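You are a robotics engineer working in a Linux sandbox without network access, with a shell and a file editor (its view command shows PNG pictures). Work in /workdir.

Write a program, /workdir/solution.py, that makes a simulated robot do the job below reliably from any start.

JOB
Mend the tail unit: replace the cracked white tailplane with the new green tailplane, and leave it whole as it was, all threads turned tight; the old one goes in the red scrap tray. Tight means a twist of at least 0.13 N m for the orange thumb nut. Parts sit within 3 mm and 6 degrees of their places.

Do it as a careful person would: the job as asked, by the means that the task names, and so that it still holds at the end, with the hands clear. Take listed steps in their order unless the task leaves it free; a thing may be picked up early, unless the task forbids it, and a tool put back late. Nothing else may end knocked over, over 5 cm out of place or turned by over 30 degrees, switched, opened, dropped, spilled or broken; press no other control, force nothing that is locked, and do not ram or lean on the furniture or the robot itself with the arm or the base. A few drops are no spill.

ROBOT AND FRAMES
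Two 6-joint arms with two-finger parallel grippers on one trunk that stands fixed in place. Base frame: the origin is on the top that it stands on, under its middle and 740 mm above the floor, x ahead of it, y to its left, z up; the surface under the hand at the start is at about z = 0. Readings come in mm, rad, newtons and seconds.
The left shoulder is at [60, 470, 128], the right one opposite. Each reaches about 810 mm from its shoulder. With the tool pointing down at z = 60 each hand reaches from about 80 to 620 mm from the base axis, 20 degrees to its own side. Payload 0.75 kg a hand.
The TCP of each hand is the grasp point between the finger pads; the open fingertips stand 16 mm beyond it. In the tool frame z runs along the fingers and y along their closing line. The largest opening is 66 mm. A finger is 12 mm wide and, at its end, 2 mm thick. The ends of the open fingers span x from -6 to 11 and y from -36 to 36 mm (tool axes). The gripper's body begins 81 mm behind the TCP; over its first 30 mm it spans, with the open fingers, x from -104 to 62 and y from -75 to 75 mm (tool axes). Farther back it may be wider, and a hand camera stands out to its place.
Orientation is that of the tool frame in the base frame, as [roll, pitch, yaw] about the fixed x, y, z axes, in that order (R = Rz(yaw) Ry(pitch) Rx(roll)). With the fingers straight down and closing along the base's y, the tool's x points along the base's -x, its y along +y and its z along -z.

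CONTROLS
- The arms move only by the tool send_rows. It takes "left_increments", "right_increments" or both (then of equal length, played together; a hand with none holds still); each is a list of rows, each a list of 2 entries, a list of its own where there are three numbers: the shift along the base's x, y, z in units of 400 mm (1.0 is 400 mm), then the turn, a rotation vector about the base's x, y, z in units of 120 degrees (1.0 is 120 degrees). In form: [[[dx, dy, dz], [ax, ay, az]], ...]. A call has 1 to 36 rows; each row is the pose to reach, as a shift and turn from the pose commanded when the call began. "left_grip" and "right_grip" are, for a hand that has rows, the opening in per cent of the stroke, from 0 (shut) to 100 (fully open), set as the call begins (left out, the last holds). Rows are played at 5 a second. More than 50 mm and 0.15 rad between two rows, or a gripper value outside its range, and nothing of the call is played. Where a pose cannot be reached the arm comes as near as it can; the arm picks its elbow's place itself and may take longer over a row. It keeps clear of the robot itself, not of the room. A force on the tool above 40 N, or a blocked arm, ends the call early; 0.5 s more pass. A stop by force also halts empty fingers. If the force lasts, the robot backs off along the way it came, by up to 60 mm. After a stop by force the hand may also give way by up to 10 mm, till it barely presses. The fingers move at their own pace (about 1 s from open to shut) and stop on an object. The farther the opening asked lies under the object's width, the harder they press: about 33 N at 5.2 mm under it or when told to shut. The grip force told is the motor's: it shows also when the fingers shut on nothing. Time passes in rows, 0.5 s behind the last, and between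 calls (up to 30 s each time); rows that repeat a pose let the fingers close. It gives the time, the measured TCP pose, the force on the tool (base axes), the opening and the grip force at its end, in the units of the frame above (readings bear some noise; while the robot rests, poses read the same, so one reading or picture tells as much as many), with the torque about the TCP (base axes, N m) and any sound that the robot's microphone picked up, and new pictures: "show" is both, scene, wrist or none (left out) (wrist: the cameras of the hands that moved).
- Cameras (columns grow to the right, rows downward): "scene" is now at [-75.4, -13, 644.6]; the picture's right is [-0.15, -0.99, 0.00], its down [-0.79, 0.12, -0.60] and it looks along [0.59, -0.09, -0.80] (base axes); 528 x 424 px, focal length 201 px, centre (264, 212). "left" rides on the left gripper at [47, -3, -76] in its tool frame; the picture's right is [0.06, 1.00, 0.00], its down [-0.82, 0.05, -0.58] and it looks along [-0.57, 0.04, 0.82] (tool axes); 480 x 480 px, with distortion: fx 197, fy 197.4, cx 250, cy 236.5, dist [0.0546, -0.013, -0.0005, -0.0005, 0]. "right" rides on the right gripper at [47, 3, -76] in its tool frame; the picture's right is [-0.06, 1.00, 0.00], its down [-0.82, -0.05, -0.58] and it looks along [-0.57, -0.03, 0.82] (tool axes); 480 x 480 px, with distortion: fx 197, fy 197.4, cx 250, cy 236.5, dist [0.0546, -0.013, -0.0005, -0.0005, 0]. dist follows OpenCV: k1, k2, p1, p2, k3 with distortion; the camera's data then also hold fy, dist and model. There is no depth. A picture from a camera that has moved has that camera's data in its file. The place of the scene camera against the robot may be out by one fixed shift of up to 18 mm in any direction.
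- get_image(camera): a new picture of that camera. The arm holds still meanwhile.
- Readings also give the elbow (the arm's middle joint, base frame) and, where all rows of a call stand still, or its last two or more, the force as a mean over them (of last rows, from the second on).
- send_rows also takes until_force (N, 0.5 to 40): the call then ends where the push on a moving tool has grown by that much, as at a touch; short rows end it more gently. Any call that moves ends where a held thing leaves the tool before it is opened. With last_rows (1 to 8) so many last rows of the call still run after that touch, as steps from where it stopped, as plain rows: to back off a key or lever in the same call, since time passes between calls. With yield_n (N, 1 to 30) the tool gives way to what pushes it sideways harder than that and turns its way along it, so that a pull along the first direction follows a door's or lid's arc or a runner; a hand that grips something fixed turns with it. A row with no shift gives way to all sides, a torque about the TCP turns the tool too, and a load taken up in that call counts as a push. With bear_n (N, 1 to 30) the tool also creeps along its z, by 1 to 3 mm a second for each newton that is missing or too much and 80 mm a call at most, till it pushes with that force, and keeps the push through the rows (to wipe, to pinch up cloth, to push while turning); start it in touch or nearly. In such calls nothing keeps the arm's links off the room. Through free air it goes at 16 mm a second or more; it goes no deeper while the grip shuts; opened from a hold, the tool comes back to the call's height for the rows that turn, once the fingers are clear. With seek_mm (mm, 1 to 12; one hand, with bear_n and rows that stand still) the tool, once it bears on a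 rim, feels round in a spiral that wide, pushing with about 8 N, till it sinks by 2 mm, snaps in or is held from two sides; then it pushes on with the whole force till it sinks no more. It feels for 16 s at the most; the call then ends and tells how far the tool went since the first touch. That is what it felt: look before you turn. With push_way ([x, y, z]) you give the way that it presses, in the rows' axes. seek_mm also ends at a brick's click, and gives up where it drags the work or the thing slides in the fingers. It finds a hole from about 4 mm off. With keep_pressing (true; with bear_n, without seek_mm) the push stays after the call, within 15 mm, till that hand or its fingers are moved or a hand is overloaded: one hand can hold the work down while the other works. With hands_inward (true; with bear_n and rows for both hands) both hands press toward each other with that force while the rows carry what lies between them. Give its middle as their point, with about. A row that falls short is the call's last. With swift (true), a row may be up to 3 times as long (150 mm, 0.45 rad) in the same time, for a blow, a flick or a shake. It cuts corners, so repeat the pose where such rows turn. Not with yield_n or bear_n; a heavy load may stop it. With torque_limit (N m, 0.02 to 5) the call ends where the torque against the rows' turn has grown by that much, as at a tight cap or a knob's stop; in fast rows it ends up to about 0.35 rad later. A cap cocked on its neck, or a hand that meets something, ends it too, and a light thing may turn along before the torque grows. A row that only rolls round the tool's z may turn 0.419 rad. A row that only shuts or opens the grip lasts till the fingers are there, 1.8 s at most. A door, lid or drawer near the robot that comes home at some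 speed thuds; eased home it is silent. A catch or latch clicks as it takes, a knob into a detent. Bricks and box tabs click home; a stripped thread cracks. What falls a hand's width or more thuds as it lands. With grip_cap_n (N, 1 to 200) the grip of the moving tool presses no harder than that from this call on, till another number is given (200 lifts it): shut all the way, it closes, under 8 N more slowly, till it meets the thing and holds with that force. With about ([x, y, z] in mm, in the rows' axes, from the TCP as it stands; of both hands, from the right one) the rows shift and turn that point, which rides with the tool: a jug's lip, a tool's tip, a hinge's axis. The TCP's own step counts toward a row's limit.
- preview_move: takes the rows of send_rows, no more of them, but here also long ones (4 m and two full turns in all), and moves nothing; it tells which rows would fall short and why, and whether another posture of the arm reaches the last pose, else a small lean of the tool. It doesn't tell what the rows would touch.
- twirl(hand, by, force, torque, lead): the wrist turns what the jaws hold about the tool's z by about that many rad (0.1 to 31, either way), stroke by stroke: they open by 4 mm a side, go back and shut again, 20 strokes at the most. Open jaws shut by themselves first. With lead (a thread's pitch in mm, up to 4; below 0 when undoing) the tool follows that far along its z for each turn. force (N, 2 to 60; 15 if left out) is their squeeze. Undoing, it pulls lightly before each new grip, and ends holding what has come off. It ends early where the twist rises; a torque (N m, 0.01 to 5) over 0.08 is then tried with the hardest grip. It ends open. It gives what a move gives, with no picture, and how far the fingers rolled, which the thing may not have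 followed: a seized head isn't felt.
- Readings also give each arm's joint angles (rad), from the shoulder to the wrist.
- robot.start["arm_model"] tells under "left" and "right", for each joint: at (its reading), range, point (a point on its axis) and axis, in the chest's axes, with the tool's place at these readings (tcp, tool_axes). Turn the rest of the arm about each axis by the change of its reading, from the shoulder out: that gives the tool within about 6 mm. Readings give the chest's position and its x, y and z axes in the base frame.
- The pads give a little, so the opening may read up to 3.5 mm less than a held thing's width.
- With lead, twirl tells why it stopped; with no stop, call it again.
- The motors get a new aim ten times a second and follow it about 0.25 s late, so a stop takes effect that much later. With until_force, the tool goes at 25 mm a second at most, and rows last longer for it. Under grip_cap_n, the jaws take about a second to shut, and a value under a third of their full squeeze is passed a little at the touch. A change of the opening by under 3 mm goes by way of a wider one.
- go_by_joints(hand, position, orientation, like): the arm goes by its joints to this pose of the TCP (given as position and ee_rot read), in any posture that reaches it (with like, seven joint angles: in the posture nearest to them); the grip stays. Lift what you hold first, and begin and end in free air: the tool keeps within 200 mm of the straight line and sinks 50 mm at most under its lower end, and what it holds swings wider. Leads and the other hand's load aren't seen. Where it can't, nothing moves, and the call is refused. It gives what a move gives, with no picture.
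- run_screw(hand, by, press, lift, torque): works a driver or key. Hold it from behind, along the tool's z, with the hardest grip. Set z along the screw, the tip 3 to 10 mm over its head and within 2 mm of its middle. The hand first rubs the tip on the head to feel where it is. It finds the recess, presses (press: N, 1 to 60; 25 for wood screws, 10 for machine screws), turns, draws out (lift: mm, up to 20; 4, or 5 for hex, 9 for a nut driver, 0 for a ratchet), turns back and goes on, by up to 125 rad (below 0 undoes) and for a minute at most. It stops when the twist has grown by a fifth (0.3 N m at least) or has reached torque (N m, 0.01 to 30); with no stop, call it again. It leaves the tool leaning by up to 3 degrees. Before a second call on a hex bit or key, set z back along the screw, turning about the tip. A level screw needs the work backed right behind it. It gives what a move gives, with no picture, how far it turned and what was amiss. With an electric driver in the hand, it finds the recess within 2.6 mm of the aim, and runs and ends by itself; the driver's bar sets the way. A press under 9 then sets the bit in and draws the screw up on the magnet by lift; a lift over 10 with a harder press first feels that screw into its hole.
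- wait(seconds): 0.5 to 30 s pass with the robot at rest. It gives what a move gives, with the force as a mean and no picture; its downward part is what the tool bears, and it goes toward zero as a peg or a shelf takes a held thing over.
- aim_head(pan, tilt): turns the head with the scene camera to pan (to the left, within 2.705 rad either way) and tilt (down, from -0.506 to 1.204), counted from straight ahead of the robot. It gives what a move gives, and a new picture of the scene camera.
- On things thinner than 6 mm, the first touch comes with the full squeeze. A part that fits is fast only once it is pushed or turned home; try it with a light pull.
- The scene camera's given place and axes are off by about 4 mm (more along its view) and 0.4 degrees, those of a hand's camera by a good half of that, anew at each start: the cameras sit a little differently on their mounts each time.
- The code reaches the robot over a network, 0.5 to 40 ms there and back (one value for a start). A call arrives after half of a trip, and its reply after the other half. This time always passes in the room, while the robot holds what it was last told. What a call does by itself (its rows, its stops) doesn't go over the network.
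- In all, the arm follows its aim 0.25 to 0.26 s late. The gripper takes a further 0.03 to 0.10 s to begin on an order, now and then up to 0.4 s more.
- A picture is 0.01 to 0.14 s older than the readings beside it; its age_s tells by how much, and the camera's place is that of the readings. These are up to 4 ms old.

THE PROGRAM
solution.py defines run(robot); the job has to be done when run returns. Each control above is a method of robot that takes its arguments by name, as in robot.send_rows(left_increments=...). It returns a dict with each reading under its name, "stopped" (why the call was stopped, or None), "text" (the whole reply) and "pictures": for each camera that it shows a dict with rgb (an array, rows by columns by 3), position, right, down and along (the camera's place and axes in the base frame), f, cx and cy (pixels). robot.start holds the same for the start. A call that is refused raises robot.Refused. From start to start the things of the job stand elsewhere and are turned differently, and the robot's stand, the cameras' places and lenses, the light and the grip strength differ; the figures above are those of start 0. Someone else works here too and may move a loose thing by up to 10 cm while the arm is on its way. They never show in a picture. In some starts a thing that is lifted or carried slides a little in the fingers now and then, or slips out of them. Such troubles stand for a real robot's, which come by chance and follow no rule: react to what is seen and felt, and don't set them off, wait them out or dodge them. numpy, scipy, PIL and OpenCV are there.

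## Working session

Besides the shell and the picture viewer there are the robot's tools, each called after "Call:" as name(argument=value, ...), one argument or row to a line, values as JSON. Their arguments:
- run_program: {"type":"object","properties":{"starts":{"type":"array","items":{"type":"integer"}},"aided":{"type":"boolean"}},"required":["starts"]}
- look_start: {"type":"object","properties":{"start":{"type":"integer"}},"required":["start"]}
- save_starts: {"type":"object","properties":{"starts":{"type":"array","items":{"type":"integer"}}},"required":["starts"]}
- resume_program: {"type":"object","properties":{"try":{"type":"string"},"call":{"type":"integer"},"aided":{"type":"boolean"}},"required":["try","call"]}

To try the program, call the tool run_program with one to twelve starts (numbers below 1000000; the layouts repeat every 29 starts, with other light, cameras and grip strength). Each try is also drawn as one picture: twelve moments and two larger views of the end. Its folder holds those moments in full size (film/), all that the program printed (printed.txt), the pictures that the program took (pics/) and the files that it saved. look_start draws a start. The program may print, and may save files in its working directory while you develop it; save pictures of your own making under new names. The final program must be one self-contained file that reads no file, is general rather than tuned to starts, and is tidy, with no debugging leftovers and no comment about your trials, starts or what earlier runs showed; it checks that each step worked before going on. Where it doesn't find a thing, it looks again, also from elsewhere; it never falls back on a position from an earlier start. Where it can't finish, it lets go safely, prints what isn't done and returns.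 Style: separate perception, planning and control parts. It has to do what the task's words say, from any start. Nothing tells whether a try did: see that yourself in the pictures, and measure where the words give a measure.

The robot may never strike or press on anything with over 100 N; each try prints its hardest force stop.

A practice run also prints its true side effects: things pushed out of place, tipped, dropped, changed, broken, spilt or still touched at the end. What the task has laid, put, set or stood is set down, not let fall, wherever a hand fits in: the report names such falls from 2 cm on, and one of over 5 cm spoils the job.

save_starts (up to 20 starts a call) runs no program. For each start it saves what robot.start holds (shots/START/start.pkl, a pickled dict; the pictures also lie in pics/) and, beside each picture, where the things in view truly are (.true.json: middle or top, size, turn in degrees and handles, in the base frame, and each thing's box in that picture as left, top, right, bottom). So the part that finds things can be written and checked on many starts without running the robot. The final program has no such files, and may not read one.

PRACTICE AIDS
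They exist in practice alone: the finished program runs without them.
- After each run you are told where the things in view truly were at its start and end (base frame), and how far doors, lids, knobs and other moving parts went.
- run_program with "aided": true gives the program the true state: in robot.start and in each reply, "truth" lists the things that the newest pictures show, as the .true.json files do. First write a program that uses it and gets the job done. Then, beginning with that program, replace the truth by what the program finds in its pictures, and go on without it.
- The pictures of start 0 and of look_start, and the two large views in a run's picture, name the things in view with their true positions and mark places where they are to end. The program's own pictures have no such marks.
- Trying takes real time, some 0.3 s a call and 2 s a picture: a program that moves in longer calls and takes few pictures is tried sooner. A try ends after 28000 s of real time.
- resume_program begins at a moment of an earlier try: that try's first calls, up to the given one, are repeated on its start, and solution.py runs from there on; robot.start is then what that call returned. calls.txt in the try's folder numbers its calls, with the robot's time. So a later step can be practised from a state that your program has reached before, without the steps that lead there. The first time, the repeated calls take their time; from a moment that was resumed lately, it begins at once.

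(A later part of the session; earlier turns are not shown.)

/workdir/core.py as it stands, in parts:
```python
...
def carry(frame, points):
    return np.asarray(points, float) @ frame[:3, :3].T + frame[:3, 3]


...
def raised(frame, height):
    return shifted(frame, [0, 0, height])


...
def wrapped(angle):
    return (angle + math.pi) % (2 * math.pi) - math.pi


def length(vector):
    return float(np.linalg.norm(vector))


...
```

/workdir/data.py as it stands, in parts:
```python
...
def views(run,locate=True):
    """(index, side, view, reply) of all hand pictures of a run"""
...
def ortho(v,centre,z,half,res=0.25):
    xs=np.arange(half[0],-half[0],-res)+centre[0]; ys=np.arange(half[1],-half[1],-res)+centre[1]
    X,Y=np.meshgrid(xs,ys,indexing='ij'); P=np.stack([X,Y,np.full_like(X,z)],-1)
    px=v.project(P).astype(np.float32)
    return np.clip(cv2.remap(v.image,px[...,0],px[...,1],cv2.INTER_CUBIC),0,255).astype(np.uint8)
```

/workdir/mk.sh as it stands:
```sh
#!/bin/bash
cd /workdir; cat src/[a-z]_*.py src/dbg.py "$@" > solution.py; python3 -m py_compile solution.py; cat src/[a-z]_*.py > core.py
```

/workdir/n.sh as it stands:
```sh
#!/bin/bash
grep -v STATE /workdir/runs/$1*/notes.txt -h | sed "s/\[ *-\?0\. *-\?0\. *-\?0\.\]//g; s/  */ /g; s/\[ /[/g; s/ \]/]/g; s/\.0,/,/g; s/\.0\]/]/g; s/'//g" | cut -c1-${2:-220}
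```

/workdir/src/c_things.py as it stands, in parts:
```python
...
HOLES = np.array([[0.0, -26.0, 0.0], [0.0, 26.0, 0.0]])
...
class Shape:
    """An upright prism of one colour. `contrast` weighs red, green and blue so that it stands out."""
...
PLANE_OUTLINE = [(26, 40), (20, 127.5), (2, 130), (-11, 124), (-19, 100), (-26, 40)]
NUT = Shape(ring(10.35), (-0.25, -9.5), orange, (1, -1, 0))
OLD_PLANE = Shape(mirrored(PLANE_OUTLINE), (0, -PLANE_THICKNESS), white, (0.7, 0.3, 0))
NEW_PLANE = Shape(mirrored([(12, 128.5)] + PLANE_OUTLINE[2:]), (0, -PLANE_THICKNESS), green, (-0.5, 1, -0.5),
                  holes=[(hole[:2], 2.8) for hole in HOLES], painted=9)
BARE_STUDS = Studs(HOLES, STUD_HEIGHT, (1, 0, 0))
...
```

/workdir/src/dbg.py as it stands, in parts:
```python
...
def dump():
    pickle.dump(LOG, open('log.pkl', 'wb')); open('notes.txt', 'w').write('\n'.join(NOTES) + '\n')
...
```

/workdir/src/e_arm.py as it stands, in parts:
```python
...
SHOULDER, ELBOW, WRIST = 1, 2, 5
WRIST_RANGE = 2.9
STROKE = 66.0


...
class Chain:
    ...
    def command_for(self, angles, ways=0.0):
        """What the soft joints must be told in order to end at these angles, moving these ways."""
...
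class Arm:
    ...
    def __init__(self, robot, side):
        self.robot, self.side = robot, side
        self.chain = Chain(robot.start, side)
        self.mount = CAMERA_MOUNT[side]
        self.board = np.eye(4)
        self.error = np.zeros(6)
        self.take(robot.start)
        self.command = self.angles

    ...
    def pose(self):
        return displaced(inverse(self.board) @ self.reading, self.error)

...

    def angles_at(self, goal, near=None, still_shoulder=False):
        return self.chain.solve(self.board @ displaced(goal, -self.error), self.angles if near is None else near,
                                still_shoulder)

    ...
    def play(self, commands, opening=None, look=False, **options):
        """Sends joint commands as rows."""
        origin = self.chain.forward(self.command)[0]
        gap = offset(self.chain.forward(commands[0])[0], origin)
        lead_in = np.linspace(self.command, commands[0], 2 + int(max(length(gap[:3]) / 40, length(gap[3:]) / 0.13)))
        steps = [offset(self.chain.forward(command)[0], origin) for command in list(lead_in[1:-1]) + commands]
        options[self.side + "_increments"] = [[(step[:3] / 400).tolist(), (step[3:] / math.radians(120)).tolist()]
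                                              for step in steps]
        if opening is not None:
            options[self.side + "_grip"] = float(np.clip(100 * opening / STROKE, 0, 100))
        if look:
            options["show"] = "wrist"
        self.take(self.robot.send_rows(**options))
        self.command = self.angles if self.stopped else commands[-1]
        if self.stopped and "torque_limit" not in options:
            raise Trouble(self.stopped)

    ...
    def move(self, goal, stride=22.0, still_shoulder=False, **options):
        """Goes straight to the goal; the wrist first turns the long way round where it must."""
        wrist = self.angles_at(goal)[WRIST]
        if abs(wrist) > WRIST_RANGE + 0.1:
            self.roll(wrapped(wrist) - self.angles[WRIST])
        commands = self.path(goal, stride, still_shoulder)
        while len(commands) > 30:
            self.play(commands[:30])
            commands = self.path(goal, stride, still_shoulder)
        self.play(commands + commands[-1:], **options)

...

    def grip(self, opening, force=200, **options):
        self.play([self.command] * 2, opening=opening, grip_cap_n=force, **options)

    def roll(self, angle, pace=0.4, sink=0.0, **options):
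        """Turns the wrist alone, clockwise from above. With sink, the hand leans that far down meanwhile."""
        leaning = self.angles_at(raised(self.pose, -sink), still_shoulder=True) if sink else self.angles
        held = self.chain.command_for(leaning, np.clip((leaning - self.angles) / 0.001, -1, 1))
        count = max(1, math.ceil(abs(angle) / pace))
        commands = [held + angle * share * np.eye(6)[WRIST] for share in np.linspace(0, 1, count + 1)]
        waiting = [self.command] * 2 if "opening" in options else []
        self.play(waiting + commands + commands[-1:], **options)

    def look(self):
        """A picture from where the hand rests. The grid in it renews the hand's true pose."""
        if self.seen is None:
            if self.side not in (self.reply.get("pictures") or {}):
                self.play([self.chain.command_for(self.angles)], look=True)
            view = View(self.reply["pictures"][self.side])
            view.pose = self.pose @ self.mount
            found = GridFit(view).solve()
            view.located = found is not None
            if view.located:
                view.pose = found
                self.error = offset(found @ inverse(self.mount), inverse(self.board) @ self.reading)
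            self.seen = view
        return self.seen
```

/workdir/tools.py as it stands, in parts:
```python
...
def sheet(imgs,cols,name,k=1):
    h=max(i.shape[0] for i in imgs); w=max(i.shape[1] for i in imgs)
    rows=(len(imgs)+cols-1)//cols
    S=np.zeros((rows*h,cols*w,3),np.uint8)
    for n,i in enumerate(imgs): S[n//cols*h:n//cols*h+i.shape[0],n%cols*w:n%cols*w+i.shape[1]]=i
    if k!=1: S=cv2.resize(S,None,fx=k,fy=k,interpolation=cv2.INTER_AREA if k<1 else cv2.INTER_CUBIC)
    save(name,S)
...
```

```bash
cd /workdir; ./n.sh 016 200
```

```text
[4] x True [-19.6 -30.16 100.5] free [-19.1 -29.6 101.88] [(nut, [-35, 200, 16], -60, 0), (nut, [-19, -30, 93], -27, 0), (boom, [-12, -4, 78], -92, 0)]
[8] grip r at [-19.55 -30.24 103.56] tilt [0.1 0.24] yaw -127.1 miss [-0.06 0.07 -0.06] [-0.24 0.1 -0.] F [2.5, 4.8, 4.1] Mz -0.01 w 19.6 None t 524.3
[10] 0 J6 -0.664 lag 6 Mz [0.05]
[11] 1 J6 -0.621 lag 7 Mz [0.06]
[16] 2 J6 -0.574 lag 5 3 Mz [0.04, 0.03, -0.01, 0.01, -0.04] F [0.5, 2.3, -0.4] w 19.3 [-19.81 -30.49 103.3] plane -1.98 (nut, [-19, -30, 93], -159, 0)
[17] 3 J6 -0.526 lag 1 Mz [0]
[18] 4 J6 -0.478 lag 3 Mz [-0.02]
[23] 5 J6 -0.435 lag 8 7 Mz [0, -0.01, 0.01, -0.02, 0.02] F [-0.2, -0.3, -1] w 18.8 [-19.98 -31.1 103.37] plane -2.06 (nut, [-20, -30, 93], -163, 0)
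[24] 6 J6 -0.391 lag 6 Mz [0.03]
[25] 7 J6 -0.347 lag 6 Mz [-0.01]
[30] 8 J6 -0.299 lag 7 3 Mz [0.03, -0.02, -0.04, 0.06, 0] F [-1.6, -3.9, -8.7] w 18.5 [-20.27 -31.97 103.5] plane -2.41 (nut, [-20, -31, 93], -169, 0)
[31] 9 J6 -0.254 lag 5 Mz [0.03]
[32] 10 J6 -0.208 lag 4 Mz [0.06]
[37] 11 J6 -0.160 lag 5 2 Mz [0.03, 0.03, -0.03, -0.06, 0.02] F [0, -0.5, -4.4] w 18.5 [-20.57 -32.4 103.77] plane -2.66 (nut, [-20, -31, 93], -175, 0)
[38] 12 J6 -0.116 lag 6 Mz [0.04]
[39] 13 J6 -0.073 lag 8 Mz [0.04]
[44] 14 J6 -0.029 lag 8 6 Mz [0, -0.03, -0.01, 0.01, -0.01] F [1.6, 1.2, -0.9] w 18.5 [-20.78 -32.33 103.75] plane -2.67 (nut, [-20, -31, 93], 179, 0)
[45] 15 J6 0.015 lag 6 Mz [0.03]
[46] 16 J6 0.058 lag 7 Mz [0.03]
[51] 17 J6 0.105 lag 5 3 Mz [0.04, 0.02, 0.03, 0.01, 0] F [-1.8, -4.1, -7.9] w 18.5 [-21.5 -33.08 103.8] plane -3.16 (nut, [-21, -32, 93], 171, 0)
[52] 18 J6 0.152 lag 3 Mz [0.05]
[53] 19 J6 0.191 lag 11 Mz [0.04]
[58] 20 J6 0.235 lag 7 6 Mz [0.04, 0.03, 0.03, 0.07, 0.06] F [-0.7, -3.7, -6.4] w 18.5 [-22.34 -33.83 103.77] plane -3.16 (nut, [-22, -33, 93], 165, 0)
[59] 21 J6 0.277 lag 8 Mz [0.04]
[60] 22 J6 0.315 lag 11 Mz [0.08]
[65] 23 J6 0.358 lag 10 8 Mz [0.04, 0.05, 0.03, 0.04, 0.07] F [0.5, 0.7, -1.1] w 18.5 [-22.9 -34.27 103.8] plane -3.16 (nut, [-22, -33, 93], 158, 0)
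[66] 24 J6 0.400 lag 7 Mz [0.09]
[67] 25 J6 0.439 lag 11 Mz [0.1]
[72] 26 J6 0.483 lag 8 6 Mz [0.07, 0.03, 0.02, 0.06, 0.02] F [-1, -3.7, -5.1] w 18.5 [-23.21 -34.46 103.81] plane -4.26 (nut, [-22, -34, 93], 151, 0)
[73] 27 J6 0.520 lag 13 Mz [0.07]
[74] 28 J6 0.560 lag 10 Mz [0.08]
[79] 29 J6 0.604 lag 10 6 Mz [0.11, 0.07, 0.05, 0.07, 0.06] F [-0.9, -2.4, -5.5] w 18.5 [-23.35 -34.37 103.86] plane -4.26 (nut, [-22, -34, 93], 144, 0)
[80] 30 J6 0.649 lag 5 Mz [0.09]
[85] 31 J6 0.686 lag 15 13 Mz [0.11, 0.09, 0.05, 0.07, 0.08] F [0.5, 1.1, -0.5] w 18.5 [-23.77 -34.77 103.88] plane -4.26 (nut, [-23, -34, 93], 140, 0)
[90] 32 J6 0.723 lag 17 13 Mz [0.1, 0.11, 0.08, 0.06, 0.05] F [1.9, 2.4, 2.6] w 18.5 [-23.97 -34.99 103.87] plane -4.26 (nut, [-23, -34, 93], 138, 0)
[91] 33 J6 0.759 lag 14 Mz [0.1]
[96] 34 J6 0.798 lag 18 12 Mz [0.17, 0.09, 0.08, 0.03, 0.11] F [-0.7, -1.1, -2.6] w 18.5 [-24.84 -35.79 104.] plane -4.26 (nut, [-24, -35, 93], 134, 0)
[101] 35 J6 0.836 lag 18 12 Mz [0.18, 0.09, 0.1, 0.07, 0.09] F [0.3, -0.8, -2.5] w 18.5 [-25.14 -36.08 104.01] plane -4.26 (nut, [-24, -35, 93], 132, 0)
[106] 36 J6 0.876 lag 16 10 Mz [0.13, 0.1, 0.07, 0.08, 0.09] F [-1.4, -4.1, -6.1] w 18.5 [-25.64 -36.38 104.2] plane -5.88 (nut, [-25, -36, 93], 130, 0)
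[111] 37 J6 0.915 lag 20 11 Mz [0.22, 0.09, 0.1, 0.09, 0.11] F [-0.4, -1.4, -2] w 18.5 [-25.72 -36.55 104.06] plane -6.05 (nut, [-25, -36, 93], 128, 0)
[116] 38 J6 0.958 lag 22 7 Mz [0.21, 0.2, 0.14, 0.09, 0.08] F [1.8, 3.8, 3.6] w 18.5 [-25.88 -36.64 104.1] plane -6.13 (nut, [-25, -36, 93], 126, 0)
[121] 39 J6 0.997 lag 20 11 Mz [0.22, 0.11, 0.09, 0.07, 0.1] F [0.7, 1.4, 0.5] w 18.5 [-26.16 -36.74 104.17] plane -6.28 (nut, [-25, -36, 93], 124, 0)
[126] 40 J6 1.036 lag 21 12 Mz [0.21, 0.13, 0.08, 0.09, 0.08] F [-1.2, -2.4, -5.8] w 18.5 [-26.41 -36.86 104.29] plane -6.40 (nut, [-25, -36, 93], 122, 0)
[131] 41 J6 1.078 lag 22 8 Mz [0.27, 0.15, 0.1, 0.14, 0.12] F [-2.1, -4.6, -6.7] w 18.5 [-27.14 -37.32 104.6] plane -6.82 (nut, [-26, -37, 93], 120, 0)
[136] 42 J6 1.119 lag 22 9 Mz [0.25, 0.18, 0.14, 0.13, 0.08] F [1.4, -0.8, -1.6] w 18.5 [-27.52 -37.61 104.56] plane -7.09 (nut, [-26, -37, 93], 118, 0)
[141] 43 J6 1.163 lag 20 6 Mz [0.26, 0.17, 0.12, 0.13, 0.06] F [-2.4, -4.5, -5.9] w 18.5 [-27.9 -37.62 104.89] plane -7.29 (nut, [-27, -37, 93], 116, 0)
[146] 44 J6 1.202 lag 26 11 Mz [0.29, 0.2, 0.13, 0.14, 0.08] F [0.4, -0.3, -0.2] w 18.5 [-27.96 -37.71 104.82] plane -7.40 (nut, [-27, -37, 93], 114, 0)
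```

```bash
cd /workdir && python3 - <<'EOF'
s=open('src/e_arm.py').read()
a=s.index('    def grip('); b=s.index('    def look(')
s=s[:a]+'''    def grip(self, opening, force=200, **options):
        self.play([self.command] * 2, opening=opening, grip_cap_n=force, **options)

    def hold_for(self, goal, sink=0.0):
        """The command that keeps the hand at the goal, leaning down by `sink`, with the wrist as it is."""
        angles, lower = self.angles_at(goal), self.angles_at(raised(goal, -sink))
        command = self.chain.command_for(lower, np.clip((lower - angles) / 0.0005, -1, 1))
        return np.r_[command[:WRIST], self.command[WRIST]]

    def roll(self, angle, pace=0.4, hold=None, **options):
        """Turns the wrist alone, clockwise from above, while the other joints keep their command."""
        hold = self.command if hold is None else hold
        shares = np.linspace(0, 1, max(1, math.ceil(abs(angle) / pace)) + 1)
        commands = [hold + angle * share * np.eye(6)[WRIST] for share in shares]
        waiting = [self.command] * 2 if "opening" in options else []
        self.play(waiting + commands + commands[-1:], **options)

    def roll_to(self, angle, **options):
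        self.roll(angle - self.command[WRIST], **options)

    def travel(self, goal, **options):
        """Up, across above everything on the board, and down to the goal."""
        height = max(CLEAR_HEIGHT, goal[2, 3])
        if self.pose[2, 3] < CLEAR_HEIGHT - 10:
            self.move(raised(self.pose, CLEAR_HEIGHT - self.pose[2, 3]))
        if goal[2, 3] < height - 1:
            self.move(raised(goal, height - goal[2, 3]))
        self.move(goal, **options)

'''+s[b:]
s=s.replace("self.roll(wrapped(wrist) - self.angles[WRIST])","self.roll_to(wrapped(wrist))")
s=s.replace("STROKE = 66.0","STROKE = 66.0\nCLEAR_HEIGHT = 175.0")
s=s.replace('''        if self.stopped and "torque_limit" not in options:''','''        if self.stopped:''')
s=s.replace('''    def angles_at(self,''','''    def distance_to(self, frame):
        """How far a place lies from the shoulder, seen from above."""
        return length((carry(self.board, frame[:3, 3]) - self.chain.points[SHOULDER])[:2])

    def angles_at(self,''')
s=s.replace('''        self.robot, self.side = robot, side
''','''        self.robot, self.side = robot, side
        self.sign = 1 if side == "left" else -1
''')
s=s.replace("self.play([self.chain.command_for(self.angles)], look=True)","self.play([self.command], look=True)")
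open('src/e_arm.py','w').write(s)

s=open('src/c_things.py').read()
s=s.replace("white, (0.7, 0.3, 0))","white, (0.7, 0.3, 0), holes=PLANE_HOLES)")
s=s.replace("holes=[(hole[:2], 2.8) for hole in HOLES], painted=9)","holes=PLANE_HOLES, painted=9)")
s=s.replace("NUT = Shape(","PLANE_HOLES = [(hole[:2], 2.8) for hole in HOLES]\nNUT = Shape(")
open('src/c_things.py','w').write(s)
EOF
cat > t26.py <<'EOF'
from data import *
# saddle / plane search test
def shape_search_report(run,idx):
    pass
V=views('runs/013_start0')+views('runs/013_start4')
pickle.dump([(i,c,v) for i,c,v,r in V],open('tmp/v13.pkl','wb'))
ims=[]
for i,c,v,r in V:
    if i+1 in (102,105,108,86) and len(ims)<6:
        ims.append(ortho(v,(-20,0),79,(170,170),0.75))
sheet(ims,3,'tmp/s.png')
EOF
./mk.sh; python3 t26.py
```

```text
(no output)
```

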